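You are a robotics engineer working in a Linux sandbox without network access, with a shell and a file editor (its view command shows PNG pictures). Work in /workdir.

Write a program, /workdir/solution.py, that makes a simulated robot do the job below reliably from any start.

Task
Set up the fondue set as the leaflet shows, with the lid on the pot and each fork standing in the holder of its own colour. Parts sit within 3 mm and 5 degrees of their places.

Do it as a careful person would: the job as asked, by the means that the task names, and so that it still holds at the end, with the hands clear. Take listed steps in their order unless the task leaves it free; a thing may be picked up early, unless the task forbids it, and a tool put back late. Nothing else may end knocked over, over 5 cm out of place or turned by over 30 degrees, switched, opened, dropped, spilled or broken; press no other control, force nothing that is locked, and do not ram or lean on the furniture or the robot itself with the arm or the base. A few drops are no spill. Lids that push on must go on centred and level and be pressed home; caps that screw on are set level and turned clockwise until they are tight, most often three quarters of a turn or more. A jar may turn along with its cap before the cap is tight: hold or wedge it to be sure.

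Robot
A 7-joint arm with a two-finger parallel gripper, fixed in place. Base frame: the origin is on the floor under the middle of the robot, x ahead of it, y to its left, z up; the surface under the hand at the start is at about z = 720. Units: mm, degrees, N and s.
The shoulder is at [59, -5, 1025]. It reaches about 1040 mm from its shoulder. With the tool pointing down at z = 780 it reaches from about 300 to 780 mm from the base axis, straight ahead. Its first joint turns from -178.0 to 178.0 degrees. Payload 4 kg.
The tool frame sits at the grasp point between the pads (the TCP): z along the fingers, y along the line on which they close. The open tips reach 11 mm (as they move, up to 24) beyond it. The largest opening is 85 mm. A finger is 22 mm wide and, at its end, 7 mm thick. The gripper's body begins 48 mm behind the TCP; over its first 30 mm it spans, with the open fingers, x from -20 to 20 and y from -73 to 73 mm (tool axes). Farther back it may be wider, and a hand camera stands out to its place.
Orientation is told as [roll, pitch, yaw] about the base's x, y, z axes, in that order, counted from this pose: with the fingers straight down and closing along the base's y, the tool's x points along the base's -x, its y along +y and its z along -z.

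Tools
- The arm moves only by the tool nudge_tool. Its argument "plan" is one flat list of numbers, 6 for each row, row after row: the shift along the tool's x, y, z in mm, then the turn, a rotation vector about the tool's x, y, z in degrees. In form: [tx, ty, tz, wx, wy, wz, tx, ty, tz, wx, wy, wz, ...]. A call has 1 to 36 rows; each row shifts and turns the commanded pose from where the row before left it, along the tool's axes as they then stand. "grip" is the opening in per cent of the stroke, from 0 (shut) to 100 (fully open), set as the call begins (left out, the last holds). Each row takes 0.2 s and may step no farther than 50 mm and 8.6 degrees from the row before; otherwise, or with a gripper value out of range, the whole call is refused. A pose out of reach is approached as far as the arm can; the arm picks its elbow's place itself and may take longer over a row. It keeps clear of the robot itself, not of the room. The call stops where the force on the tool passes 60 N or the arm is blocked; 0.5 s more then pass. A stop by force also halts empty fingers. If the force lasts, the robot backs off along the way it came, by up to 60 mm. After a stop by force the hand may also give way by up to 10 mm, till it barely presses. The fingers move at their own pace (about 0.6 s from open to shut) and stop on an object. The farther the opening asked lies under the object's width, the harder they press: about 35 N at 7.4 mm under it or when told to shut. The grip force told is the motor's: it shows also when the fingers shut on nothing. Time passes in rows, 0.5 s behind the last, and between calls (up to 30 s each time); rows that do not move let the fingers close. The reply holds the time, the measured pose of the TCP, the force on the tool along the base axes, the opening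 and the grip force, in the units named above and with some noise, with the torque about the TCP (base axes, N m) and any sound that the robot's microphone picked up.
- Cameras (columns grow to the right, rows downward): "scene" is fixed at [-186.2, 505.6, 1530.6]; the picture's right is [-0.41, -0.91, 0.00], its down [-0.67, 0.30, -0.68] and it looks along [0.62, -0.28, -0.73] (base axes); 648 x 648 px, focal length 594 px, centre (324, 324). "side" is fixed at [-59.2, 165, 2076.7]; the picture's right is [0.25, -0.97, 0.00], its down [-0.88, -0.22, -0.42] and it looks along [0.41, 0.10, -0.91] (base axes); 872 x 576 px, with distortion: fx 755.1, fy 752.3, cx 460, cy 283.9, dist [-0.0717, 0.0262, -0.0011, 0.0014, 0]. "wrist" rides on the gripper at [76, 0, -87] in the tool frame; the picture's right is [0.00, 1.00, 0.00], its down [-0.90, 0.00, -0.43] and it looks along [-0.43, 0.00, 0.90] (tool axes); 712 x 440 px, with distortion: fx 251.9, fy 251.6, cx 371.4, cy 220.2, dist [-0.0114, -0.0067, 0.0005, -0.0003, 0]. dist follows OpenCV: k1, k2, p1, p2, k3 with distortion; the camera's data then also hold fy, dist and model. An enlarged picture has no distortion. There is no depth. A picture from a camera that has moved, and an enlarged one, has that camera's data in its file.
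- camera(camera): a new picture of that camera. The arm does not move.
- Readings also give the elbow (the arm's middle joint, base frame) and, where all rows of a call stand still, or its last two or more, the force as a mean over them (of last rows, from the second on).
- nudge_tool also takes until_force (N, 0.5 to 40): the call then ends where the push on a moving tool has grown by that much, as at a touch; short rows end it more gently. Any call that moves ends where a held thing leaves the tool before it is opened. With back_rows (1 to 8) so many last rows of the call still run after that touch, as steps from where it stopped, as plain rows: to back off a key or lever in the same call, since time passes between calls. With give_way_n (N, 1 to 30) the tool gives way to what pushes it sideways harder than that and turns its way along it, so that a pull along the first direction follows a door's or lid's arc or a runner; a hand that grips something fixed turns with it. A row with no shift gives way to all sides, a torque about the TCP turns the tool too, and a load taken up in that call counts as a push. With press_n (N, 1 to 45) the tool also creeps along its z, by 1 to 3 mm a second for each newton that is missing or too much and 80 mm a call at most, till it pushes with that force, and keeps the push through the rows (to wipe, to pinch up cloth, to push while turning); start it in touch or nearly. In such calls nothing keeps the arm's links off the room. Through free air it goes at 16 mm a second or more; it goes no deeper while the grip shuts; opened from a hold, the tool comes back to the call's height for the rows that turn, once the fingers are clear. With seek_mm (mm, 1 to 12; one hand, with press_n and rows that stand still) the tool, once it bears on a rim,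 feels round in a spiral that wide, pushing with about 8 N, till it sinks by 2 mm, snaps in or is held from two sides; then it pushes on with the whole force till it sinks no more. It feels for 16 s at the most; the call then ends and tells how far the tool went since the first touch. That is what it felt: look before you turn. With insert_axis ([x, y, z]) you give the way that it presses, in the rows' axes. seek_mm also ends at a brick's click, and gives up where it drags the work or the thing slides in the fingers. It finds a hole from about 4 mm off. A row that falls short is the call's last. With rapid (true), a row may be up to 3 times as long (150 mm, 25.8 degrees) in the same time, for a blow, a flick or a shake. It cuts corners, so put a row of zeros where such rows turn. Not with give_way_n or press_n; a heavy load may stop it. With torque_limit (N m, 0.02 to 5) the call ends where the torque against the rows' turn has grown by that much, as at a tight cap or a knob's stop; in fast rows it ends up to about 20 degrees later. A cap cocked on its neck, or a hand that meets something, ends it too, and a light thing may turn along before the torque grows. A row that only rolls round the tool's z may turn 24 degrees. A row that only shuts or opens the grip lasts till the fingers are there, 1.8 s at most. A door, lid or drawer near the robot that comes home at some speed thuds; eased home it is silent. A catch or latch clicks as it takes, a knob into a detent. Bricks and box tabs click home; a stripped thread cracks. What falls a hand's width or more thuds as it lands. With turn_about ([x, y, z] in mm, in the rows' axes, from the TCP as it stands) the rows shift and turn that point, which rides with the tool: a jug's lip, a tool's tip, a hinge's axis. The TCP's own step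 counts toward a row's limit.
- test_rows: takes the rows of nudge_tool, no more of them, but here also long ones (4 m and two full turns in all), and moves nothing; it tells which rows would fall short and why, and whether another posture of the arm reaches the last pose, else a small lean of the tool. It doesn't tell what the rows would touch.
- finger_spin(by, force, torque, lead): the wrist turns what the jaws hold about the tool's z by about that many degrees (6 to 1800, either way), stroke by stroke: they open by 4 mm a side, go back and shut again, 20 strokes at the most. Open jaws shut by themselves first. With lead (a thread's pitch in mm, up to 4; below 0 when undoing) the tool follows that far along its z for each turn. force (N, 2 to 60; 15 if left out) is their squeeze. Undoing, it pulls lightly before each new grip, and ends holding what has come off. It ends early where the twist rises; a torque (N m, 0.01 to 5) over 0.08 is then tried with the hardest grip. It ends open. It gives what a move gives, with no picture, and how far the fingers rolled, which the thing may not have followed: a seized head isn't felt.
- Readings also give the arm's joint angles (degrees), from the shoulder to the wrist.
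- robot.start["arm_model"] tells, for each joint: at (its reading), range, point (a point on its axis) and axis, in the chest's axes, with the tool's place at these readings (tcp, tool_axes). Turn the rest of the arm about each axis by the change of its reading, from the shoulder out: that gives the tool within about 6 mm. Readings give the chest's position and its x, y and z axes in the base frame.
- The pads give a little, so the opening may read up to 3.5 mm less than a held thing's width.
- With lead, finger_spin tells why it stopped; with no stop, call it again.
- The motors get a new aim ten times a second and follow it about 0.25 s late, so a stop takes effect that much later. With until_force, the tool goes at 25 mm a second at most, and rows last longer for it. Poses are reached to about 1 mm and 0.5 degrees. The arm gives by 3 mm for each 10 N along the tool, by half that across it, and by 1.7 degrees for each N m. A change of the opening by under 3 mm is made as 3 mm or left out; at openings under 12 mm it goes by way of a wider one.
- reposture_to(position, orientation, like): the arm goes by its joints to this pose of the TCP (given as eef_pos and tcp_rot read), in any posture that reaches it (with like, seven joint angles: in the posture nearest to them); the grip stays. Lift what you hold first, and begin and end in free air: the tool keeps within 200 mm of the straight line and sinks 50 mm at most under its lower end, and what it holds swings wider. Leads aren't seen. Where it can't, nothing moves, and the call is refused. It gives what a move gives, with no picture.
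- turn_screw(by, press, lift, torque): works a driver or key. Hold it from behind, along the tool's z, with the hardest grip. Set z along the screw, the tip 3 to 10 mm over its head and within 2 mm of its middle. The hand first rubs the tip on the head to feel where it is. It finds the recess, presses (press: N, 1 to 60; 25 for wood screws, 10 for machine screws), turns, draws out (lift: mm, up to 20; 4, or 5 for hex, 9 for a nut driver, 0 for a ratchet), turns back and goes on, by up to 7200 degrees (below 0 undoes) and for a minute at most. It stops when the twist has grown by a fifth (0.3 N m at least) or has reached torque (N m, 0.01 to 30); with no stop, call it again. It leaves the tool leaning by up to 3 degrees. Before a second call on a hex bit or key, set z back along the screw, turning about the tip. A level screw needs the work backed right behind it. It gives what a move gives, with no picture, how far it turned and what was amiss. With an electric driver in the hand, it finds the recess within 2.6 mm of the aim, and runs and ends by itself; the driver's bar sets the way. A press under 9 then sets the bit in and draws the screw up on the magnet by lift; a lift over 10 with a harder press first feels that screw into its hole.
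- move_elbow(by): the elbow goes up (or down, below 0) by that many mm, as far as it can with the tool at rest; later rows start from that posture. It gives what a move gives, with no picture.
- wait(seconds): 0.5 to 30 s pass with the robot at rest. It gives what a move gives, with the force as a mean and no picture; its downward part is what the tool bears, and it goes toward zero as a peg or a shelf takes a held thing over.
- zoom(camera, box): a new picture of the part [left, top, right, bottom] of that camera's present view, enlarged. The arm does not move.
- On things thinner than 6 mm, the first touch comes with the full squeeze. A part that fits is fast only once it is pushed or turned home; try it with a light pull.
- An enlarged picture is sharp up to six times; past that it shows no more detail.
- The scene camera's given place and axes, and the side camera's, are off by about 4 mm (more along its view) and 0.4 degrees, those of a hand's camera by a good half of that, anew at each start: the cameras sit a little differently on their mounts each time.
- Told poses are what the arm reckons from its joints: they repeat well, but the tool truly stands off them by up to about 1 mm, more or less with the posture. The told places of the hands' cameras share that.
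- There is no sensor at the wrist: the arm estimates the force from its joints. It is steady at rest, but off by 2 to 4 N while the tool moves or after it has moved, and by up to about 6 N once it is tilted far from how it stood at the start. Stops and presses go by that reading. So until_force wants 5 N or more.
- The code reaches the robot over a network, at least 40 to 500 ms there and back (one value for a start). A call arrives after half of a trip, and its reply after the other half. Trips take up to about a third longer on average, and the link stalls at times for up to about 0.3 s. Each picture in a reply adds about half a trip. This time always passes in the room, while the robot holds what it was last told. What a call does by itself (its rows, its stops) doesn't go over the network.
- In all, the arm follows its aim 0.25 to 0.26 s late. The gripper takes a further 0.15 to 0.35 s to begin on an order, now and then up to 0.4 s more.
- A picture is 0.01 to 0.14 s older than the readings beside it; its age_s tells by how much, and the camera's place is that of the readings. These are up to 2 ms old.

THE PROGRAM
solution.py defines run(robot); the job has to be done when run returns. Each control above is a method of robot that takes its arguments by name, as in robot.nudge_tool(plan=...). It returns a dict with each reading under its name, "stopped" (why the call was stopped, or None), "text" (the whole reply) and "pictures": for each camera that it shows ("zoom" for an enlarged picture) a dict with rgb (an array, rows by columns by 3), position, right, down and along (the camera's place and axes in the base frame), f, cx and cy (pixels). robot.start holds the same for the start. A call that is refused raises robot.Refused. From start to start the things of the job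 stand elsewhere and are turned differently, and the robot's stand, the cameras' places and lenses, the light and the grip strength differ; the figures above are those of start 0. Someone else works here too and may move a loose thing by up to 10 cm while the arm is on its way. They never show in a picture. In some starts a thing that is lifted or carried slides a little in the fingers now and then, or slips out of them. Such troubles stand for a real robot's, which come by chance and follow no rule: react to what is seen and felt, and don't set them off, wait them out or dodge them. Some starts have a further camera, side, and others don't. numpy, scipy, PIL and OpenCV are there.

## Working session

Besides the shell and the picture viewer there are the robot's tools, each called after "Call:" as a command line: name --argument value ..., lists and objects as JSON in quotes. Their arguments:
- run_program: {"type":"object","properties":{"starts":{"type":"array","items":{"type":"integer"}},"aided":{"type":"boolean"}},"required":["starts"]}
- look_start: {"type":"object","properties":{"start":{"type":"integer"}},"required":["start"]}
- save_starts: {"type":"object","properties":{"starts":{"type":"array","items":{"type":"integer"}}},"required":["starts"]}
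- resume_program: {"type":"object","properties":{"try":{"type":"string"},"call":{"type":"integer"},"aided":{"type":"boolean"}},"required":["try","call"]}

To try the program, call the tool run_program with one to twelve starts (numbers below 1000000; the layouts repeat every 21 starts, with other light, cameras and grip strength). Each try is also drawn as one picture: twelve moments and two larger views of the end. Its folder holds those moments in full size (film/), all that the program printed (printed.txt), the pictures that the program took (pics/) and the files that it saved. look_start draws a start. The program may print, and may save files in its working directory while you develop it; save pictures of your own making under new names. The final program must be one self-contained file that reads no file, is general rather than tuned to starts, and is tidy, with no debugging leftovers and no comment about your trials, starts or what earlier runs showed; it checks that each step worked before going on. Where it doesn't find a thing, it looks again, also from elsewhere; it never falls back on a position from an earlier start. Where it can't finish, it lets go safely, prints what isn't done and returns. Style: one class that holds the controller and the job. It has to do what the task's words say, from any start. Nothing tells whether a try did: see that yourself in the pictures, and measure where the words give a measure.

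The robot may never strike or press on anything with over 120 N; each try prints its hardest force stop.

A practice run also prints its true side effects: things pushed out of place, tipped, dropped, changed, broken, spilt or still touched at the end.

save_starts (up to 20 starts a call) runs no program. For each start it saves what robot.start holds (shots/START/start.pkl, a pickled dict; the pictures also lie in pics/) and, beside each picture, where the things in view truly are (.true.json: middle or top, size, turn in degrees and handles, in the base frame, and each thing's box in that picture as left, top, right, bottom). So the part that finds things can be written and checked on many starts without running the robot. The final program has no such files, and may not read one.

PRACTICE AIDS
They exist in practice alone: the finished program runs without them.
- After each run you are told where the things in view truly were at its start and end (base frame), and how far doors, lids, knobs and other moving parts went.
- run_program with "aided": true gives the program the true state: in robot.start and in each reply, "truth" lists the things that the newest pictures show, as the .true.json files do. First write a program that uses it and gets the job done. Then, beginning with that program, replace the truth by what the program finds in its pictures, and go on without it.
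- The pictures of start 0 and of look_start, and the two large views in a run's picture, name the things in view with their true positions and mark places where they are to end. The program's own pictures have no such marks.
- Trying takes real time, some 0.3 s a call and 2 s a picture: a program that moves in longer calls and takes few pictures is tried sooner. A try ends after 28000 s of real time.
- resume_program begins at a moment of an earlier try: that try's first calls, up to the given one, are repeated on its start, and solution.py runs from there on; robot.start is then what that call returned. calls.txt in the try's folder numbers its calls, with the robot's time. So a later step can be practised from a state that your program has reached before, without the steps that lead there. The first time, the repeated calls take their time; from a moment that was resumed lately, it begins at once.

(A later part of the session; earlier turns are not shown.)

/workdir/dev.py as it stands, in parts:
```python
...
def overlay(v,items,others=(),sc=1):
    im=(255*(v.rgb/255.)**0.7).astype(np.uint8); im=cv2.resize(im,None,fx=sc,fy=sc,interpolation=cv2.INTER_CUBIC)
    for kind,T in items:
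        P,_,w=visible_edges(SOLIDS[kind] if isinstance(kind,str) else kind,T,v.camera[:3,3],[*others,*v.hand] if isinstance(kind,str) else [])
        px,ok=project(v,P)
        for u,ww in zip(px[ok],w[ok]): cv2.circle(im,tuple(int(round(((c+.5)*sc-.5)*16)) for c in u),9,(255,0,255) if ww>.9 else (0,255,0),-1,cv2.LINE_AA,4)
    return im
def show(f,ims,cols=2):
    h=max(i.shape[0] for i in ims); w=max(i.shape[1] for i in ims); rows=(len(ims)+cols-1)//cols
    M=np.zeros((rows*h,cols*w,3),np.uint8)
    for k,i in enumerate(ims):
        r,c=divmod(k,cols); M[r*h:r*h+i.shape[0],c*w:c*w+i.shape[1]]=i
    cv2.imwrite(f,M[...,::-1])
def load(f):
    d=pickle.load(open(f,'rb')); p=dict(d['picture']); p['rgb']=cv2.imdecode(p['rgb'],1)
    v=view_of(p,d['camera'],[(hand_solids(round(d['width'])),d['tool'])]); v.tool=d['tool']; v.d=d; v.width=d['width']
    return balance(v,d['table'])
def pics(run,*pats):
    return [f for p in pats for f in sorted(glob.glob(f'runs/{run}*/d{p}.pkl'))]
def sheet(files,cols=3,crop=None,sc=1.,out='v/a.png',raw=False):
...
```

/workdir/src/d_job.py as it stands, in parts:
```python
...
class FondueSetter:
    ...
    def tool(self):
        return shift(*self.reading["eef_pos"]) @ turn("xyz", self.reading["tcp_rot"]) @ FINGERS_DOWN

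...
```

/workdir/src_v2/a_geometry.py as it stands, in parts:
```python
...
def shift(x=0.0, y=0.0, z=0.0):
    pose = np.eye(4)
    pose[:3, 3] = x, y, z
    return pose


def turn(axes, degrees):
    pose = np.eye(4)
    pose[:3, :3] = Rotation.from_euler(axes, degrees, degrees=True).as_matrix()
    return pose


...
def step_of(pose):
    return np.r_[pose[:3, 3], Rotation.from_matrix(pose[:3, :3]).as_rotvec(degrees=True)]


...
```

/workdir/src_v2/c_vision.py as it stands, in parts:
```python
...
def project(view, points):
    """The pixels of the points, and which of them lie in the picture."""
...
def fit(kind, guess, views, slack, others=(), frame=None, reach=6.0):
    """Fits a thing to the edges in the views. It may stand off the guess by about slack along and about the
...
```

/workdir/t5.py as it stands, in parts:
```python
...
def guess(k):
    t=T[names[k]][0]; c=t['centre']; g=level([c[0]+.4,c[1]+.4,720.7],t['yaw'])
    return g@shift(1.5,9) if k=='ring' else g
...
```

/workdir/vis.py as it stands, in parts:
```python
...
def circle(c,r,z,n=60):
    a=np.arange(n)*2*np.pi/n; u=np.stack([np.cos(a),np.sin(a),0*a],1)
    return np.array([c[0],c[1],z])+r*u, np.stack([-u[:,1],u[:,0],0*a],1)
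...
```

View /workdir/runs/040_start148/film.png

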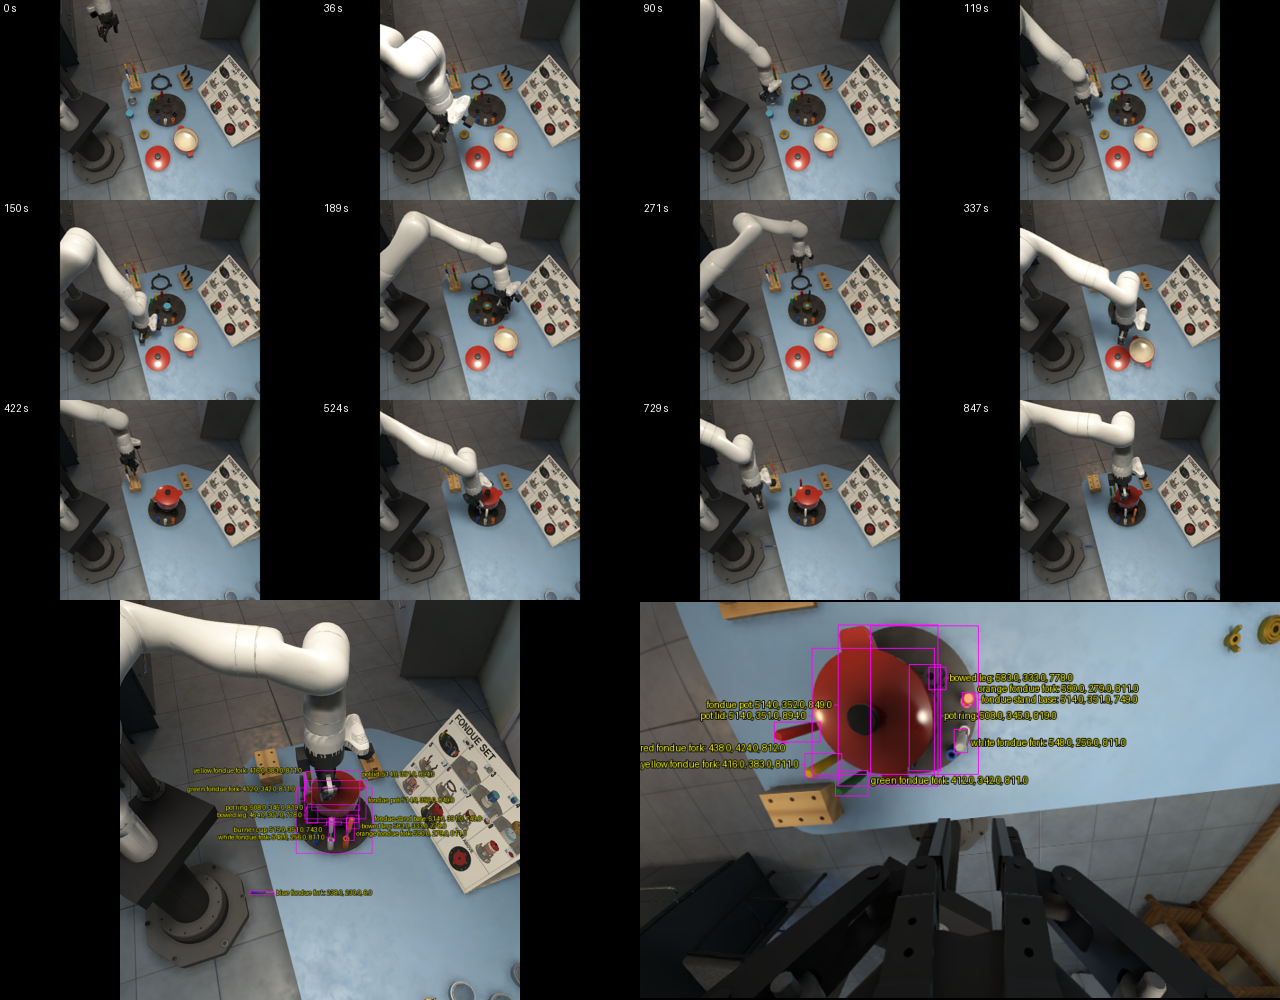

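```bash
cd /workdir && sed 's/  */ /g' runs/040_start148/log.txt | sed -n 220,249p | cut -c1-200; ls runs/040_start148 | grep -i blue | grep jpg | tr '\n' ' '; cat dev.py | head -50; grep -n "def fit_held" -A42 src/c_vision.py
```

```text
 568.6 #303 
 574.8 #306 gripped 12.8 [ 0.55 -0.34 0.78 -0.02 0.16 -0.18] [-1.2, -1.1, 0.7] 37.6
 576.2 #308 hold firm [ 0.39 0.12 -0.27 -0.11 0.08 -0.07] foot [ 0.49 0.12 -0.45] [0.6 0.62 0.62 0.61 0.5 0.44 0.47] 12.8
 576.2 #308 
 576.2 #308 lower blue fork twist -117.39 lean 67.92 bend 71.95
 576.2 #308 way blue fork 80 -60
 576.2 #308 TIGHT route 0.16
 586.3 #309 STOP stopped in row 13: the force on the tool changed by as much as was ask [511.8, 215.0, 941.2] [-3.4, 3.1, 0.6] 13.3
 586.3 #309 spare [(41, [218.0, 412.0, 725.0], 5), (41, [218.0, 412.0, 725.0], 5), (36, [207.0, 262.0, 726.0], 90), (36, [373.0, 230.0, 726.0], 90)]
 586.3 #309 lower blue fork twist -112.87 lean 68.06 bend 70.77
 586.3 #309 way blue fork 140 80
 596.1 #310 SHORT [228.7, 389.9, 942.1] [25.4, 38.9, -0.3, 118.6, -69.2, 73.7, -17.5] 12.5
 596.1 #310 way blue fork 40 0
 599.0 #314 hold SLID [ 5.32 -0.09 3.99 0.16 -21.55 -0.17] foot [-29.13 -0.66 43.02] [0.24 0.46 0.5 0.73 0.36 0.2 0.19] 12.5
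 599.0 #314 
 603.6 #316 STOP stopped in row 8: the force on the tool changed by as much as was aske [222.7, 390.3, 909.1] [-0.4, -1.8, 1.2] 12.5
 603.6 #316 lowered [-0.28 3.91 39.89 0.12 -0.04 0.05] [-0.4, -1.8, 1.2] [0.25, 0.19, -0.09] -31.8
 603.6 #316 NOT HOME
 605.2 #317 way blue fork 40 0
 608.1 #321 hold SLID [ 3.4 -0.12 4.89 0.19 -19.14 -0.04] foot [-26.49 -0.49 40.23] [0.21 0.4 0.65 0.68 0.31 0.27 0.28] 12.5
 608.1 #321 
 612.7 #323 STOP stopped in row 8: the force on the tool changed by as much as was aske [223.9, 387.9, 908.1] [-0.5, -2.1, 1.5] 12.5
 612.7 #323 lowered [ 0.81 2.8 39.66 -0.03 -0.33 0.13] [-0.5, -2.1, 1.5] [0.28, -0.03, -0.11] -29.2
 612.7 #323 NOT HOME
 614.6 #324 way blue fork 40 0
 617.4 #328 hold SLID [ 3.39 -0.14 5.02 0.17 -19.3 0.02] foot [-26.8 -0.37 40.61] [0.21 0.47 0.6 0.66 0.28 0.25 0.27] 12.5
 617.4 #328 
 622.1 #330 STOP stopped in row 8: the force on the tool changed by as much as was aske [224.7, 387.7, 908.1] [0.3, -2.3, 1.3] 12.5
 639.4 #331 seek clock: 639.4
eef_pos: [219.1, 386.2, 906.9]
d097_blue_fork.jpg d098_held_blue_fork.jpg d099_held_blue_fork.jpg d100_held_blue_fork.jpg d102_blue_fork.jpg d103_again_blue_fork.jpg d104_again_blue_fork.jpg d105_again_blue_fork.jpg d106_closely_blue_fork.jpg d107_closely_blue_fork.jpg d108_closely_blue_fork.jpg d109_blue_fork.jpg d110_held_blue_fork.jpg d111_held_blue_fork.jpg d112_held_blue_fork.jpg d113_held_blue_fork.jpg d114_held_blue_fork.jpg d115_held_blue_fork.jpg d116_held_blue_fork.jpg d117_blue_fork.jpg d118_again_blue_fork.jpg d119_again_blue_fork.jpg d120_again_blue_fork.jpg d121_closely_blue_fork.jpg d122_closely_blue_fork.jpg d123_closely_blue_fork.jpg d124_blue_fork.jpg d125_held_blue_fork.jpg d126_held_blue_fork.jpg d127_held_blue_fork.jpg d128_closely_blue_fork.jpg d129_closely_blue_fork.jpg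 d130_closely_blue_fork.jpg d131_again_blue_fork.jpg d132_again_blue_fork.jpg d133_again_blue_fork.jpg d134_again_blue_fork.jpg d135_again_blue_fork.jpg d136_again_blue_fork.jpg import glob,json,pickle,time,sys,cv2,numpy as np
exec(''.join(open(f).read() for f in sorted(glob.glob('src/[abc]_*.py'))))
np.set_printoptions(precision=2,suppress=True,linewidth=160)
def truth(s):
    T={}
    for t in max((json.load(open(f))['things'] for f in glob.glob(f'shots/{s}/pics/*.true.json')),key=len): T.setdefault(t['name'],[]).append(t)
    return T
def oldview(f,mount=MOUNT,opening=85):
    d=pickle.load(open(f,'rb')); p=d['pic']; tool=told_camera(p)@inv(MOUNT); tool[:3,3]=d['pos']
    v=view_of(p,tool@mount,[(hand_solids(opening),tool)]); v.tool=tool; return v
def overlay(v,items,others=(),sc=1):
    im=(255*(v.rgb/255.)**0.7).astype(np.uint8); im=cv2.resize(im,None,fx=sc,fy=sc,interpolation=cv2.INTER_CUBIC)
    for kind,T in items:
        P,_,w=visible_edges(SOLIDS[kind] if isinstance(kind,str) else kind,T,v.camera[:3,3],[*others,*v.hand] if isinstance(kind,str) else [])
        px,ok=project(v,P)
        for u,ww in zip(px[ok],w[ok]): cv2.circle(im,tuple(int(round(((c+.5)*sc-.5)*16)) for c in u),9,(255,0,255) if ww>.9 else (0,255,0),-1,cv2.LINE_AA,4)
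    return im
def show(f,ims,cols=2):
    h=max(i.shape[0] for i in ims); w=max(i.shape[1] for i in ims); rows=(len(ims)+cols-1)//cols
    M=np.zeros((rows*h,cols*w,3),np.uint8)
    for k,i in enumerate(ims):
        r,c=divmod(k,cols); M[r*h:r*h+i.shape[0],c*w:c*w+i.shape[1]]=i
    cv2.imwrite(f,M[...,::-1])
def load(f):
    d=pickle.load(open(f,'rb')); p=dict(d['picture']); p['rgb']=cv2.imdecode(p['rgb'],1)
    v=view_of(p,d['camera'],[(hand_solids(round(d['width'])),d['tool'])]); v.tool=d['tool']; v.d=d; v.width=d['width']
    return balance(v,d['table'])
def pics(run,*pats):
    return [f for p in pats for f in sorted(glob.glob(f'runs/{run}*/d{p}.pkl'))]
def sheet(files,cols=3,crop=None,sc=1.,out='v/a.png',raw=False):
    ims=[]
    for f in files:
        im=(255*(load(f).rgb/255.)**0.7).astype(np.uint8) if raw else cv2.imread(f[:-4]+'.jpg')[...,::-1].copy()
        if crop: im=im[:,crop[0]:crop[1]]
        im=cv2.resize(im,None,fx=sc,fy=sc,interpolation=cv2.INTER_AREA if sc<1 else cv2.INTER_CUBIC)
        cv2.putText(im,f.split('/')[-1][:-4],(4,14),0,.45,(255,255,0),1); ims.append(im)
    show(out,ims,cols)
301:def fit_held(kind, guess, views):
302-    """Fits a thing in the fingers: where it was gripped, unless the views speak for its having slid or swung."""
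303-    tool = views[0].tool
304-    frame = tool @ turn("y", np.degrees(np.arctan2(-tool[2, 0], -tool[2, 2])))
305-    pose, support = fit(kind, guess, views, [0.2, 0.6, 0.3, 1, 0.3, 0.6], (), frame, 4)
306-    options, slack = [(support + 0.06, pose, support)], [0.6, 0.6, 3, 2, 5, 8 if kind == "collar" else 1]
307-    for drop in range(-8, 33, 8):
308-        pose, support = fit(kind, shift(*frame[:3, 2] * drop) @ guess, views, slack, (), frame, 14)
309-        options.append((support, pose, support))
310-    fit_held.scores = np.array([o[2] for o in options])  # DEV
311-    return max(options, key=lambda option: option[0])[1:]
312-
313-
314-def calibrate(kind, sightings):
315-    """The turn and shift of the camera on its mount that make all sightings of a level thing agree.
316-
317-    A sighting is a camera's pose and the thing's pose as that camera sees it. Returns the camera's
318-    correction and the thing's pose.
319-    """
320-    points = thing_cloud(kind)[::40]
321-    first = sightings[0][1]
322-    start = level(first[:3, 3], yaw_of(first))
323-
324-    def misses(values):
325-        correction, pose = motion(values[:6]), start @ motion(values[6:])
326-        found = [values[:6] / [2.5, 2.5, 2.5, 0.2, 0.2, 0.2], values[9:11] / 0.05, [(pose[2, 3] - TABLE) / 0.4]]
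327-        for camera, seen in sightings:
328-            wanted, local = apply(inv(camera) @ seen, points), apply(inv(camera @ correction) @ pose, points)
329-            found.append((local[:, :2] * wanted[:, 2:] / local[:, 2:] - wanted[:, :2]).ravel() * 4 / len(points) ** 0.5)
330-        return np.concatenate(found)
331-
332-    values = least_squares(misses, np.zeros(12)).x
333-    return motion(values[:6]), start @ motion(values[6:])
334-
335-
```

```bash
cd /workdir && python3 - <<'EOF'
from dev import *
sheet(pics('040_start148','097*','098*','099*','100*','102*','110*','111*','112*','117*'),cols=3,sc=0.62)
EOF
```

```text
(no output)
```

View /workdir/v/a.png

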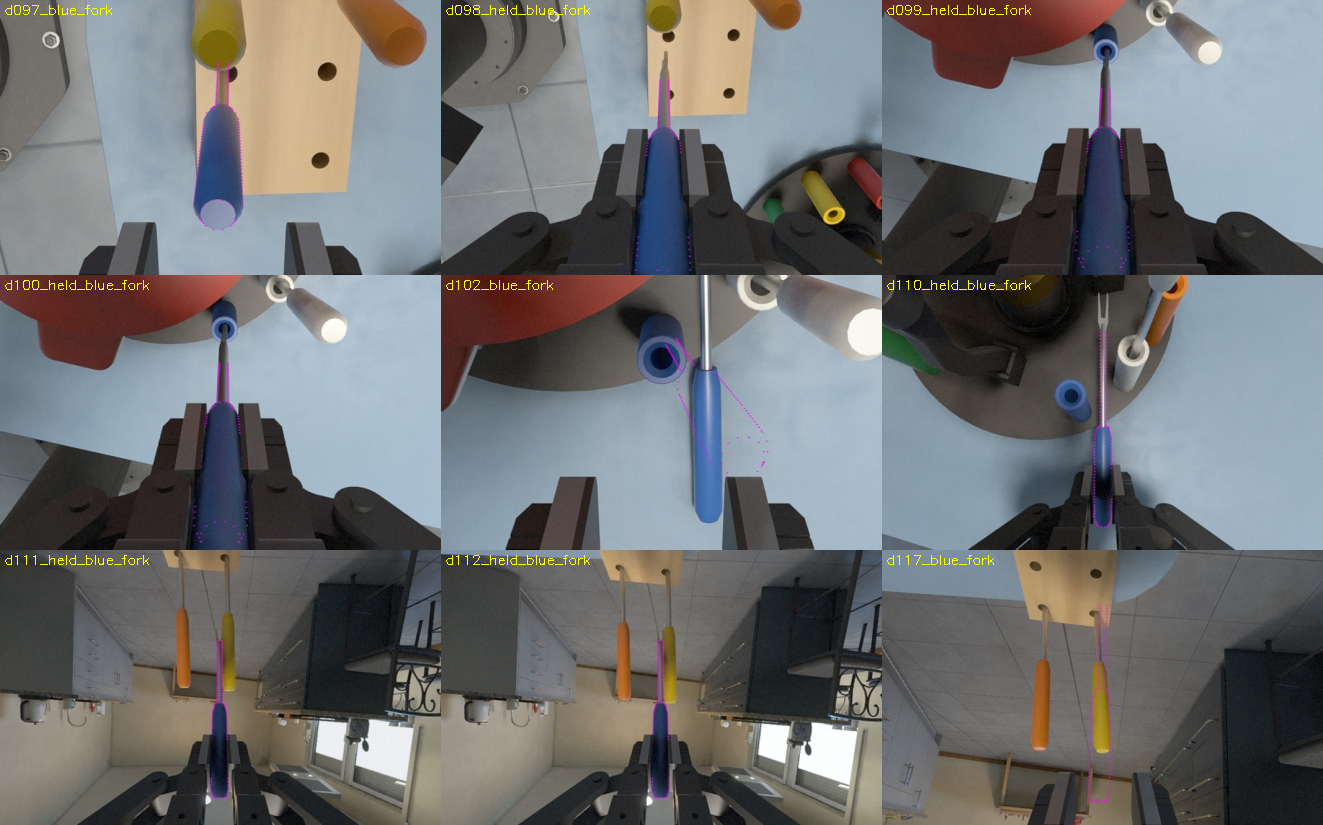

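```bash
cd /workdir && grep -n "^def fit(" -B62 -A48 src/c_vision.py | cut -d- -f2- | cut -c1-130
```

```text
    excess = np.maximum(peak - 0.7 * oblique - 2 * view.grain, 0) * ((peak > before) & (peak >= after))
    excess *= sample(view.heeded, middle[:, 2:-2])
    curvature = np.minimum(before - 2 * peak + after, -1e-6)
    places = offsets[2:-2] + pixel * np.clip((before - after) / (2 * curvature), -1, 1)
    top = np.argsort(-excess, 1)[:, :6]
    strengths = np.take_along_axis(excess / (excess + 0.35), top, 1)
    return np.c_[edges, weights, np.full(len(points), pixel), np.take_along_axis(places, top, 1), strengths]


def levers(rows, frame):
    """How far each traced edge goes across itself for a unit step (mm, degree) along or about the frame's axes,
    and for each mm by which the thing looks stouter than it is.
    """
    across = rows[:, 3:6]
    turns = np.radians(np.cross(rows[:, :3] - frame[:3, 3], across))
    return np.c_[across @ frame[:3, :3], turns @ frame[:3, :3], rows[:, 6]]


def evened(edges, weights):
    """Gives more weight to the few edges that alone tell of some motion, such as the ends of a long thing."""
    arms = levers(edges, shift(*edges[:, :3].mean(0)))[:, :6]
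    pull = np.sum(arms @ inv(arms.T * weights @ arms / weights.sum() + 0.01 * np.eye(6)) * arms, 1)
    return weights * np.clip(pull / np.average(pull, weights=weights), 0.5, 6)


def agreement(rows, moved, blur):
    """For each edge, moved across by moved: how well the picture bears it out, and where it shows it."""
    gaps = rows[:, 9:15] - moved[:, None]
    votes = rows[:, 15:] * np.exp(-0.5 * (gaps / np.maximum(blur, 0.8 * rows[:, 8:9])) ** 2)
    best = votes.argmax(1)[:, None]
    return np.take_along_axis(votes, best, 1)[:, 0], np.take_along_axis(rows[:, 9:15], best, 1)[:, 0]


def scatter_step(rows, arms, so_far, reach, blur):
    """The step, in units of the prior's spread, that best lays the edges on the picture's: by random search."""
    rows, arms = rows[::len(rows) // 500 + 1], arms[::len(rows) // 500 + 1]
    cell, size = max(blur / 6, 0.15), len(so_far)
    table = np.array([sum(agreement(rows, np.full(len(rows), s), b)[0] for b in (blur, max(blur / 4, 0.35)))
                      for s in np.arange(-reach, reach, cell)]).T
    table = np.pad(table * (rows[:, 7] / rows[:, 7].sum())[:, None], ((0, 0), (1, 1))).astype(np.float32)
    shape = np.linalg.cholesky(inv(np.eye(size) + arms.T @ arms / len(arms) / (0.4 * reach) ** 2))
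    random, steps = np.random.default_rng(0), np.zeros((1, size))
    for width, kept in ((1.2, 80), (0.4, 50), (0.2, 25), (0.1, 1)):
        tries = steps[random.integers(len(steps), size=1500)] + width * random.normal(size=(1500, size)) @ shape.T
        steps = np.vstack([steps, tries])
        cells = np.clip(((steps @ arms.T + reach) / cell + 1.5).astype(int), 0, table.shape[1] - 1)
        score = 60 * table[np.arange(len(rows)), cells].sum(1) - 0.5 * np.sum((so_far + steps) ** 2, 1)
        steps = steps[np.argsort(-score)[:kept]]
    return steps[0]


def settle_step(rows, arms, so_far, blur):
    """The same by reweighted least squares, for a model that already lies close."""
    step = np.zeros(len(so_far))
    trust = min(1.0, 100 / rows[:, 7].sum()) / 0.2 ** 2
    for _ in range(10):
        votes, places = agreement(rows, arms @ step, blur)
        weighted = arms.T * (trust * votes * rows[:, 7])
        step = np.linalg.solve(weighted @ arms + np.eye(len(step)), weighted @ places - so_far)
    return step


280:def fit(kind, guess, views, slack, others=(), frame=None, reach=6.0):
    """Fits a thing to the edges in the views. It may stand off the guess by about slack along and about the
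    frame's axes. Returns its pose, and the share of its edges that the pictures bear out.
    """
    frame, slack = guess if frame is None else frame, np.r_[slack, SWELL]
    total, pose, support = np.zeros(7), guess, 0.0
    rounds = [(reach, reach / 6), (reach / 2, reach / 12)] if reach > 3 else []
    for span, blur in rounds + [(2.0, 0.35), (1.2, None), (1.0, None)]:
        rows = np.vstack([trace(kind, pose, view, others, span) for view in views])
        if len(rows) < 12:
            return guess, 0.0
        arms = levers(rows, shift(*frame[:3, :3] @ (total * slack)[:3]) @ frame) * slack
        total[6] = 0
        step = scatter_step(rows, arms, total, span, blur) if blur else settle_step(rows, arms, total, 0.3)
        total = total + step
        pose = frame @ motion(total * slack) @ inv(frame) @ guess
        support = np.average(agreement(rows, arms @ step, 0.35)[0], weights=rows[:, 7])
    fit.swell = total[6] * SWELL  # DEV
    return pose, support


def fit_held(kind, guess, views):
    """Fits a thing in the fingers: where it was gripped, unless the views speak for its having slid or swung."""
    tool = views[0].tool
    frame = tool @ turn("y", np.degrees(np.arctan2(-tool[2, 0], -tool[2, 2])))
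    pose, support = fit(kind, guess, views, [0.2, 0.6, 0.3, 1, 0.3, 0.6], (), frame, 4)
    options, slack = [(support + 0.06, pose, support)], [0.6, 0.6, 3, 2, 5, 8 if kind == "collar" else 1]
    for drop in range(-8, 33, 8):
        pose, support = fit(kind, shift(*frame[:3, 2] * drop) @ guess, views, slack, (), frame, 14)
        options.append((support, pose, support))
    fit_held.scores = np.array([o[2] for o in options])  # DEV
    return max(options, key=lambda option: option[0])[1:]


def calibrate(kind, sightings):
    """The turn and shift of the camera on its mount that make all sightings of a level thing agree.

    A sighting is a camera's pose and the thing's pose as that camera sees it. Returns the camera's
    correction and the thing's pose.
    """
    points = thing_cloud(kind)[::40]
    first = sightings[0][1]
    start = level(first[:3, 3], yaw_of(first))

    def misses(values):
        correction, pose = motion(values[:6]), start @ motion(values[6:])
        found = [values[:6] / [2.5, 2.5, 2.5, 0.2, 0.2, 0.2], values[9:11] / 0.05, [(pose[2, 3] - TABLE) / 0.4]]
        for camera, seen in sightings:
            wanted, local = apply(inv(camera) @ seen, points), apply(inv(camera @ correction) @ pose, points)
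```

```bash
cd /workdir && cat > t40.py <<'EOF'
from dev import *
ims=[]
for f in pics('040_start148','098*','100*'):
    v=load(f); name='blue fork'; guess=v.d['poses'][name]; tool=v.tool
    print(f, 'first hold', step_of(inv(tool)@guess)[:3])
    frame = tool @ turn("y", np.degrees(np.arctan2(-tool[2, 0], -tool[2, 2])))
    res=[]
    for sw in (-30,-20,-10,0,10,20):
        for drop in (-16,-8,0,8,16):
            g=shift(*frame[:3,2]*drop)@frame@turn('y',sw)@inv(frame)@guess
            p,s=fit(name,g,[v],[2,0.6,5,2,8,1],(),frame,14)
            st=step_of(inv(tool)@p@inv(inv(tool)@guess))
            res.append((s,sw,drop,st,p))
    res.sort(key=lambda r:-r[0])
    for r in res[:8]: print(round(r[0],3),r[1],r[2],r[3], 'foot',(inv(tool)@r[4])[:3,3])
    im=overlay(v,[(name,res[0][4])])
    for r,c in ((res[0][4],(255,0,0)),(v.d['items'][0][1],(0,255,0))):
        px=project(v,r[:3,3][None])[0][0]; cv2.circle(im,(int(px[0]),int(px[1])),4,c,1)
    ims.append(im)
show('v/a.png',ims,2)
EOF
python3 t40.py
```

```text
runs/040_start148/d098_held_blue_fork.pkl first hold [ -0.03   0.   151.56]
0.802 -10 -16 [ -3.9   -0.23 -19.08  -0.09   1.33   0.03] foot [ -0.41  -0.   132.43]
0.789 10 -16 [  0.76   0.21 -23.74   0.18  -0.71   0.04] foot [ -1.14  -0.27 127.8 ]
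0.784 0 -16 [ -3.14  -0.2  -21.27  -0.08   1.89  -0.  ] foot [  1.83   0.   130.2 ]
0.671 0 -8 [ -4.45  -0.24 -13.51  -0.05  -1.36  -0.  ] foot [ -8.06  -0.12 138.  ]
0.635 -20 -16 [ -5.37  -0.24 -11.19  -0.04  -1.82   0.06] foot [-10.21  -0.14 140.29]
0.628 -20 -8 [ -4.83  -0.21 -11.71  -0.01  -2.03   0.03] foot [-10.23  -0.18 139.75]
0.618 -10 -8 [ -2.95  -0.51 -13.16  -0.21  -3.12   0.04] foot [-11.24   0.04 138.17]
0.523 -30 16 [  2.82  -0.18  15.45   0.23 -23.87  -0.08] foot [-58.53  -0.72 154.03]
runs/040_start148/d100_held_blue_fork.pkl first hold [ -0.03  -0.   151.56]
0.823 0 -8 [ -3.    -0.12 -18.07   0.01  -0.13  -0.  ] foot [ -3.36  -0.14 133.48]
0.817 -10 -16 [ -0.21  -0.43 -20.5   -0.19  -1.64   0.03] foot [ -4.57   0.06 131.  ]
0.793 10 -16 [  1.55  -0.43 -23.82  -0.18  -1.35  -0.1 ] foot [ -2.06   0.05 127.69]
0.678 -20 -16 [ -4.42  -0.13 -13.1    0.03  -1.62   0.02] foot [ -8.72  -0.21 138.4 ]
0.631 0 -16 [  0.07  -0.42 -16.8   -0.15  -3.97  -0.04] foot [-10.46  -0.02 134.39]
0.61 0 0 [ -1.51  -0.4  -13.72  -0.12  -4.19  -0.01] foot [-12.62  -0.07 137.43]
0.561 -10 -8 [ -1.42  -0.39 -10.78  -0.1   -5.91   0.01] foot [-17.04  -0.12 139.97]
0.544 -10 0 [ -1.69  -0.44 -10.37  -0.13  -5.9   -0.01] foot [-17.31  -0.1  140.38]
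```

View /workdir/v/a.png

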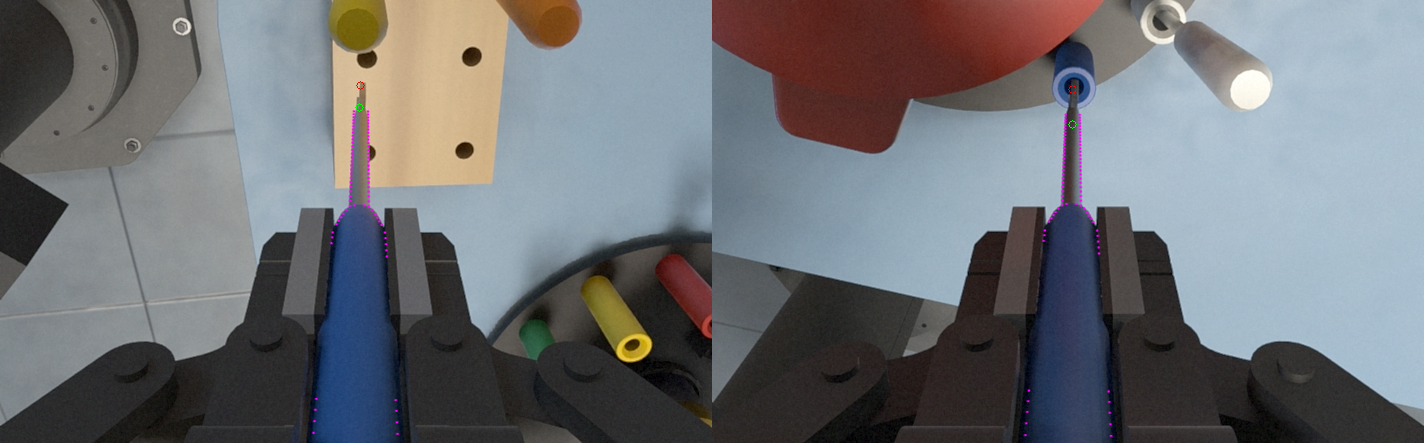

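```bash
cd /workdir && sed 's/  */ /g' runs/040_start148/log.txt | sed -n 186,206p | cut -c1-200; grep -h "hold SLID" -B3 runs/03[478]_*/log.txt runs/040_*/log.txt | sed 's/  */ /g' | awk '/gripped/{g=$4} /SLID/{print g, $0}' | awk '$NF>11 && $NF<13.6' | cut -c1-170 | head -40
```

```text
 477.7 #255 fit red fork [ 0.69 -0.17 -0. -0.32 -0.21 0. ] support 0.85
 477.7 #255 
 482.8 #257 gripped 12.8 [0.37 0.34 0.5 0.15 0.15 0.05] [0.0, 0.0, -0.5] 37.7
 485.0 #259 hold firm [ 0.02 -0.06 0.01 -0.04 0.25 -0. ] foot [0.68 0.04 0.01] [0.73 0.71 0.72 0.72 0.58 0.51 0.49] 12.8
 485.0 #259 
 485.0 #259 lower red fork twist 87.1 lean 0.11 bend 63.55
 485.0 #259 way red fork 40 0
 490.2 #263 hold firm [ 0.02 -0.08 0.12 -0.02 0.22 0. ] foot [ 0.59 -0.01 0.13] [0.7 0.59 0.7 0.7 0.51 0.42 0.44] 12.8
 490.2 #263 
 490.2 #264 fit base [-0.55 -0.32 0.12 0.01 0.01 -0.08] support 0.69
 497.8 #266 lowered [ 0.69 -0.67 -0.84 0.01 -0.38 0.2 ] [-0.6, -0.3, 3.0] [0.16, 0.13, 0.13] 72.2
 501.0 #269 fit red fork [-1.21 0.25 0.1 0.18 3.3 -0. ] support 0.84
 501.0 #269 placed red fork [-0.52 -0.42 -0.73 0.18 2.92 0.2 ] 
 501.0 #269 grasp blue fork twist 61.68 lean 4.62 bend 41.95 width 13 cost 0.0
 506.0 #272 fit blue fork [ 0.29 1.01 -0.03 -0.05 -0.13 0. ] support 0.84
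 506.0 #272 
 512.1 #275 gripped 12.8 [-0.26 0.39 0.44 0.17 0.11 0.15] [-0.9, 0.8, -0.3] 37.5
 514.4 #277 hold SLID [ -0.11 0.18 -16.91 0.22 -3.74 0.01] foot [-10. -0.41 -17.23] [0.2 0.61 0.34 0.27 0.22 0.24 0.2 ] 11.9
 514.4 #277 
 514.4 #277 lower blue fork twist 30.58 lean 3.86 bend 48.49
 514.4 #277 way blue fork 40 60
12.8  566.8 #317 hold SLID [ 1.35 -0.27 -11.24 -0.18 -3.71 -0.02] foot [ -8.49 0.2 -11.55] [0.2 0.37 0.27 0.27 0.26 0.26 0.28] 12.0
12.8  514.4 #277 hold SLID [ -0.11 0.18 -16.91 0.22 -3.74 0.01] foot [-10. -0.41 -17.23] [0.2 0.61 0.34 0.27 0.22 0.24 0.2 ] 11.9
12.8  521.6 #281 hold SLID [ 1.57 -0.18 -13.02 0.02 -7.64 -0.01] foot [-18.56 -0.24 -14.37] [0.23 0.56 0.37 0.33 0.28 0.21 0.21] 11.9
12.8  599.0 #314 hold SLID [ 5.32 -0.09 3.99 0.16 -21.55 -0.17] foot [-29.13 -0.66 43.02] [0.24 0.46 0.5 0.73 0.36 0.2 0.19] 12.5
12.8  608.1 #321 hold SLID [ 3.4 -0.12 4.89 0.19 -19.14 -0.04] foot [-26.49 -0.49 40.23] [0.21 0.4 0.65 0.68 0.31 0.27 0.28] 12.5
12.8  617.4 #328 hold SLID [ 3.39 -0.14 5.02 0.17 -19.3 0.02] foot [-26.8 -0.37 40.61] [0.21 0.47 0.6 0.66 0.28 0.25 0.27] 12.5
```

```bash
cd /workdir && cat > t41.py <<'EOF'
from dev import *
from multiprocessing import Pool
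def one(f):
    v=load(f); name=v.d['items'][0][0]; guess=v.d['poses'][name]; tool=v.tool
    if norm((inv(tool)@guess)[:3,3])>260: return None
    frame = tool @ turn("y", np.degrees(np.arctan2(-tool[2, 0], -tool[2, 2])))
    p0,s0=fit(name,guess,[v],[0.2,0.6,0.3,1,0.3,0.6],(),frame,4)
    res=[]
    for drop in range(-32,33,8):
        p,s=fit(name,shift(*frame[:3,2]*drop)@guess,[v],[0.6,0.6,3,2,5,8 if name=='collar' else 1],(),frame,14)
        res.append((s,step_of(inv(tool)@p@inv(inv(tool)@guess))))
    return f,name,s0,res,v.width
fs=[f for r in ('034','037','038','040') for f in sorted(glob.glob(f'runs/{r}*/d*held*.pkl'))]
print(len(fs))
cv2.setNumThreads(1)
with Pool() as P: out=[o for o in P.map(one,fs,8) if o]
pickle.dump(out,open('v/held.pkl','wb'))
EOF
nproc; time OMP_NUM_THREADS=1 OPENBLAS_NUM_THREADS=1 timeout 3000 python3 t41.py
```

```text
2
2139
Still running in the background as job /tmp/bash_jobs.1000/3a7e2ae17eea (pid 11144).
```

```bash
cd /workdir; ls /tmp/bash_jobs.1000/3a7e2ae17eea; cat /tmp/bash_jobs.1000/3a7e2ae17eea/{stdout,stderr,rc} 2>/dev/null | tail; ls -la v/held.pkl; pgrep -fa t41.py
```

```text
pid
rc
stderr
stdout
waiter
2
2139

real	14m38.575s
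user	28m15.144s
sys	0m32.689s
0
-rw-r--r-- 1 agent agent 2159233 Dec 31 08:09 v/held.pkl
```

```bash
cd /workdir && cat > t42.py <<'EOF'
import pickle,numpy as np
np.set_printoptions(precision=1,suppress=True,linewidth=160)
out=pickle.load(open('v/held.pkl','rb')); print(len(out))
n=0
for f,name,s0,res,w in out:
    old=max([(s0+.06,None)]+res[3:],key=lambda r:r[0]); new=max([(s0+.06,None)]+res,key=lambda r:r[0])
    if new is not old and new[0]>old[0]:
        d=np.inf if old[1] is None else np.abs(new[1]-old[1]).max()
        if d>1.5:
            n+=1; print(f[5:-4],'w',w,'firm %.2f'%s0,'old %.2f'%old[0],old[1],'new %.2f'%new[0],new[1])
print(n)
EOF
python3 t42.py | cut -c1-200 | head -50
```

```text
2139
034_start101/d036_held_first_leg w 10.0 firm 0.57 old 0.63 None new 0.65 [ 13.1   0.3 -36.1   1.2  -5.2   0.5]
034_start101/d042_held_second_leg w 10.0 firm 0.55 old 0.61 None new 0.63 [ 12.9   0.2 -35.7   1.2  -5.4   0.4]
034_start103/d050_held_first_leg w 10.0 firm 0.53 old 0.59 None new 0.61 [ 13.9   0.1 -35.9  -0.1  -6.1  -0.1]
034_start103/d064_held_second_leg w 10.0 firm 0.60 old 0.66 None new 0.66 [ 12.8   0.5 -34.6   0.6  -5.6   0.4]
034_start108/d043_held_second_leg w 9.9 firm 0.63 old 0.69 None new 0.69 [  6.3   1.4 -25.    0.6   8.6   1.3]
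034_start109/d042_held_second_leg w 10.1 firm 0.61 old 0.67 None new 0.68 [ 13.4   1.5 -36.9   0.8  -4.9   0.6]
034_start111/d036_held_first_leg w 9.9 firm 0.63 old 0.69 None new 0.73 [ 12.9   1.7 -35.2   1.5  -5.9   1. ]
037_start113/d036_held_first_leg w 9.9 firm 0.58 old 0.64 None new 0.66 [ 14.3   0.8 -36.5   0.6  -6.1   0.6]
037_start114/d048_held_first_leg w 9.9 firm 0.54 old 0.60 None new 0.62 [ -9.8   1.  -24.4   2.7  18.7   0.4]
037_start114/d050_held_first_leg w 9.9 firm 0.43 old 0.60 [-1.2  0.   7.3  0.1  5.7 -0.5] new 0.64 [-10.9  -1.1 -21.   -1.6  21.5   1.6]
037_start114/d054_held_second_leg w 9.9 firm 0.58 old 0.64 None new 0.64 [ 12.3   2.1 -36.6   1.9  -4.1   1.1]
037_start114/d055_held_second_leg w 9.9 firm 0.56 old 0.66 [ 0.3 -0.1 -3.   0.5  2.   0.2] new 0.67 [  6.5   1.5 -26.3   1.    8.9   1.5]
037_start114/d056_held_second_leg w 9.9 firm 0.55 old 0.70 [-0.1  0.  -2.7  0.1  2.2 -1.1] new 0.71 [ 3.5  0.  -6.7 -0.  -0.3 -0.8]
037_start114/d066_held_second_leg w 9.9 firm 0.45 old 0.51 None new 0.54 [ -6.1  -1.  -25.8  -2.3  12.7  -0.5]
037_start116/d043_held_first_leg w 9.9 firm 0.58 old 0.64 None new 0.66 [ 13.4   1.9 -36.5   1.4  -4.9   0.9]
037_start116/d049_held_second_leg w 9.9 firm 0.59 old 0.65 None new 0.65 [ 12.7   1.7 -36.1   1.3  -4.3   1.2]
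037_start120/d043_held_first_leg w 10.0 firm 0.59 old 0.65 None new 0.65 [ 12.5   2.1 -37.3   2.1  -3.8   1.2]
037_start121/d036_held_first_leg w 10.1 firm 0.57 old 0.63 None new 0.64 [ 13.1   1.7 -36.5   1.3  -5.    1. ]
037_start122/d036_held_first_leg w 0.0 firm 0.00 old 0.06 None new 0.46 [ 13.   -0.4 -32.7  -0.   -3.9  -0.2]
038_start102/d038_held_first_leg w 10.0 firm 0.35 old 0.56 [-1.   0.2  4.8 -0.   1.1 -0.4] new 0.57 [ -2.8   1.6 -26.6   2.5  10.9  -0. ]
038_start102/d043_held_second_leg w 10.0 firm 0.58 old 0.64 None new 0.66 [  5.6   1.4 -22.8   0.4   7.9   1. ]
038_start129/d036_held_first_leg w 9.9 firm 0.62 old 0.68 None new 0.68 [ 13.3   1.9 -36.1   1.5  -5.3   1. ]
038_start129/d042_held_second_leg w 9.9 firm 0.58 old 0.64 None new 0.64 [ 12.7  -1.9 -36.4  -1.5  -4.5  -1.1]
038_start129/d043_held_second_leg w 9.9 firm 0.60 old 0.66 None new 0.67 [  6.3   1.2 -25.1   0.4   8.6   0.7]
038_start131/d043_held_second_leg w 10.0 firm 0.60 old 0.66 None new 0.67 [  6.2   0.9 -24.4   0.7   8.5   0.7]
038_start133/d042_held_second_leg w 10.0 firm 0.64 old 0.70 None new 0.70 [ 13.6   1.9 -35.5   1.4  -5.9   1. ]
038_start134/d042_held_second_leg w 9.9 firm 0.60 old 0.66 None new 0.68 [ 13.5   1.8 -37.2   1.4  -4.9   1.1]
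038_start135/d043_held_second_leg w 10.0 firm 0.59 old 0.65 None new 0.66 [  5.9   1.  -22.9   0.2   8.    0.8]
040_start136/d036_held_first_leg w 9.9 firm 0.61 old 0.67 None new 0.67 [ 13.1   1.1 -36.9   0.8  -4.9   0.6]
040_start138/d042_held_second_leg w 10.0 firm 0.61 old 0.67 None new 0.68 [ 13.4   2.  -35.6   1.2  -5.8   1.2]
040_start138/d043_held_second_leg w 10.0 firm 0.64 old 0.70 None new 0.71 [ 16.4   2.  -38.5   1.3  -6.4   1.2]
040_start139/d049_held_second_leg w 10.0 firm 0.55 old 0.61 None new 0.64 [ 12.8   1.7 -36.2   1.5  -5.    0.9]
040_start139/d050_held_second_leg w 10.0 firm 0.56 old 0.62 None new 0.64 [  5.8   1.  -23.7   0.5   8.3   1. ]
040_start139/d109_held_yellow_fork w 12.0 firm 0.20 old 0.37 [  1.4  -0.3 -11.2  -0.2  -3.7  -0. ] new 0.44 [  4.9  -0.6 -30.6  -0.3  -4.8  -0.1]
040_start139/d110_held_yellow_fork w 12.0 firm 0.21 old 0.38 [  0.3  -0.1 -12.7  -0.1  -1.8  -0. ] new 0.78 [  2.2  -0.2 -42.5  -0.1  -4.9  -0. ]
040_start139/d111_held_yellow_fork w 12.0 firm 0.26 old 0.34 [ 2.  -1.3 25.2  4.3  5.9 -0.1] new 0.77 [  2.2  -0.2 -42.5  -0.1  -4.8  -0. ]
040_start140/d042_held_second_leg w 10.1 firm 0.55 old 0.61 None new 0.61 [ 1.7  0.2 -2.8 -0.  -2.8  0. ]
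040_start141/d036_held_first_leg w 10.0 firm 0.59 old 0.65 None new 0.70 [ 13.5  -1.9 -37.2  -1.3  -5.5  -0.7]
040_start145/d058_held_second_leg w 9.9 firm 0.52 old 0.58 None new 0.58 [  6.9   0.7 -25.8   0.    8.5   0.7]
040_start148/d098_held_blue_fork w 11.9 firm 0.20 old 0.61 [ -0.1   0.2 -16.9   0.2  -3.7   0. ] new 0.79 [  0.3   0.2 -21.1   0.2  -1.8   0. ]
040_start148/d099_held_blue_fork w 11.9 firm 0.22 old 0.56 [  1.7  -0.2 -13.    0.   -7.6  -0. ] new 0.79 [  1.6  -0.4 -22.3  -0.2  -2.3  -0. ]
040_start148/d100_held_blue_fork w 11.9 firm 0.23 old 0.51 [  1.8  -0.1 -10.3   0.1  -9.2   0. ] new 0.81 [  1.5  -0.5 -22.4  -0.2  -2.1  -0. ]
42
```

```bash
cd /workdir && sed 's/  */ /g' runs/040_start139/log.txt | awk '$1>555 && $1<606' | cut -c1-190; cat > t43.py <<'EOF'
from dev import *
ims=[]
for f in pics('040_start139','109*','110*')+pics('040_start148','099*'):
    v=load(f); name=v.d['items'][0][0]; guess=v.d['poses'][name]; tool=v.tool
    res=[]
    for drop in range(-48,9,4):
        for tag,sl in (('pure',[0.3,0.6,3,1,0.5,1]),('free',[0.6,0.6,3,2,5,1])):
            p,s=fit(name,guess@shift(z=-drop),[v],sl,(),tool,8 if tag=='pure' else 14)
            res.append((s,tag,drop,step_of(inv(tool)@p@inv(inv(tool)@guess)),p))
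    res.sort(key=lambda r:-r[0]); print(f)
    for tag in ('pure','free'):
        for r in [r for r in res if r[1]==tag][:3]: print('  ',round(r[0],3),r[1],r[2],r[3], 'foot',(inv(tool)@r[4])[:3,3])
    im=overlay(v,[(name,res[0][4])])
    px=project(v,res[0][4][:3,3][None])[0][0]; cv2.circle(im,(int(px[0]),int(px[1])),4,(255,0,0),1)
    ims.append(im[:,150:570])
show('v/a.png',ims,3)
EOF
python3 t43.py
```

```text
 560.2 #313 fit yellow fork [ 0.57 -0.04 -0.07 -0.26 -0.03 -0. ] support 0.8
 560.2 #313 
 564.7 #315 gripped 12.8 [-0.12 -0.53 -0.16 -0.04 -0. -0.01] [0.3, -1.0, 0.4] 33.5
 566.8 #317 hold SLID [ 1.35 -0.27 -11.24 -0.18 -3.71 -0.02] foot [ -8.49 0.2 -11.55] [0.2 0.37 0.27 0.27 0.26 0.26 0.28] 12.0
 566.8 #317 
 566.8 #317 lower yellow fork twist 24.5 lean 0.0 bend 60.32
 566.8 #317 way yellow fork 40 0
 571.5 #321 hold firm [-0.08 -0.54 -0.14 -0.48 -0.1 0. ] foot [-0.35 0.75 -0.15] [0.25 0.28 0.22 0.21 0.29 0.29 0.31] 12.0
 571.5 #321 
 571.5 #322 fit base [ 0.1 -0.04 0.17 0. 0.03 -0.14] support 0.79
 578.4 #324 lowered [ 1.82 -2.27 -4.05 -0.56 -0.4 -0.21] [-0.7, 3.9, 2.3] [0.16, -0.22, 0.17] 15.4
 581.2 #327 fit yellow fork [ 0.08 0.25 0.09 2.64 0.6 -0. ] support 0.59
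 581.2 #327 UNSEATED yellow fork [ 1.9 -2.02 -3.91 2.08 0.16 -0.2 ] 
 581.2 #327 grasp yellow fork twist 9.0 lean 2.08 bend 64.19 width 13 cost 0.0
 584.7 #330 fit yellow fork [-2.05 2.81 0.07 0.83 0.83 -0. ] support 0.78
 584.7 #330 
 590.3 #333 gripped 12.8 [-0.37 0.79 -0.68 -0.08 -0.03 0.22] [-1.1, 1.2, 0.7] 33.0
 592.4 #335 hold firm [-0.02 -0.19 -0.07 0.09 -0.01 -0. ] foot [-0.04 -0.44 -0.07] [0.74 0.51 0.74 0.74 0.3 0.27 0.22] 12.4
 592.4 #335 
 592.4 #335 lower yellow fork twist 24.39 lean 0.09 bend 60.38
 592.4 #335 way yellow fork 80 0
 592.4 #335 TIGHT route 1.52
 596.5 #339 hold firm [-0.02 -0.18 -0.02 0.05 -0.03 -0. ] foot [-0.1 -0.3 -0.02] [0.71 0.46 0.71 0.71 0.45 0.24 0.25] 12.4
 596.5 #339 
 596.5 #340 fit base [ 0.01 -0.17 -0.03 0.02 0.03 -0.04] support 0.78
 603.4 #342 lowered [-0.06 -1.05 -2.11 -0.08 0.05 0.03] [0.0, 0.0, -0.1] [-0.14, 0.12, -0.09] 15.3
runs/040_start139/d109_held_yellow_fork.pkl
   0.718 pure -36 [  0.03  -0.36 -45.83  -0.18  -0.27   0.  ] foot [ -0.57   0.12 106.33]
   0.712 pure -40 [  0.09  -0.31 -45.94  -0.16  -0.24   0.  ] foot [ -0.43   0.11 106.21]
   0.71 pure -44 [ -0.18  -0.56 -45.96  -0.3    0.09  -0.  ] foot [  0.19   0.23 106.19]
   0.713 free -44 [  1.75  -0.24 -45.3   -0.11  -2.41  -0.  ] foot [ -4.51   0.06 106.73]
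   0.709 free -36 [  1.38  -0.26 -44.03  -0.13  -2.95  -0.  ] foot [ -6.32   0.07 107.94]
   0.695 free -48 [  2.15  -0.15 -45.82  -0.06  -2.45  -0.  ] foot [ -4.23   0.02 106.21]
runs/040_start139/d110_held_yellow_fork.pkl
   0.791 pure -36 [  0.17  -0.3  -45.9   -0.15  -0.4    0.  ] foot [ -0.78   0.09 106.26]
   0.787 pure -40 [  0.18  -0.32 -46.02  -0.16  -0.32   0.  ] foot [ -0.56   0.1  106.14]
   0.755 pure -48 [  0.22  -0.25 -46.26  -0.13  -0.21   0.  ] foot [ -0.21   0.08 105.9 ]
   0.804 free -48 [  2.32  -0.27 -45.73  -0.13  -2.65  -0.  ] foot [ -4.59   0.08 106.27]
   0.79 free -36 [  2.    -0.27 -43.45  -0.12  -3.92  -0.  ] foot [ -8.28   0.06 108.36]
   0.769 free -44 [  1.95  -0.23 -45.1   -0.1   -2.71  -0.  ] foot [ -5.12   0.05 106.9 ]
runs/040_start148/d099_held_blue_fork.pkl
   0.793 pure -20 [  0.14  -0.42 -23.31  -0.21  -0.27  -0.  ] foot [ -0.61   0.13 128.25]
   0.791 pure -16 [  0.11  -0.44 -22.99  -0.21  -0.42  -0.  ] foot [ -1.03   0.13 128.56]
   0.788 pure -24 [  0.21  -0.43 -23.59  -0.21  -0.19  -0.  ] foot [ -0.32   0.13 127.97]
   0.805 free -16 [  0.67  -0.44 -19.81  -0.17  -2.82  -0.01] foot [ -6.81   0.01 131.56]
   0.802 free -24 [  0.82  -0.45 -22.69  -0.2   -1.31  -0.01] foot [ -2.67   0.08 128.82]
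   0.8 free -20 [  0.84  -0.44 -21.31  -0.18  -2.14  -0.01] foot [ -4.84   0.04 130.14]
```

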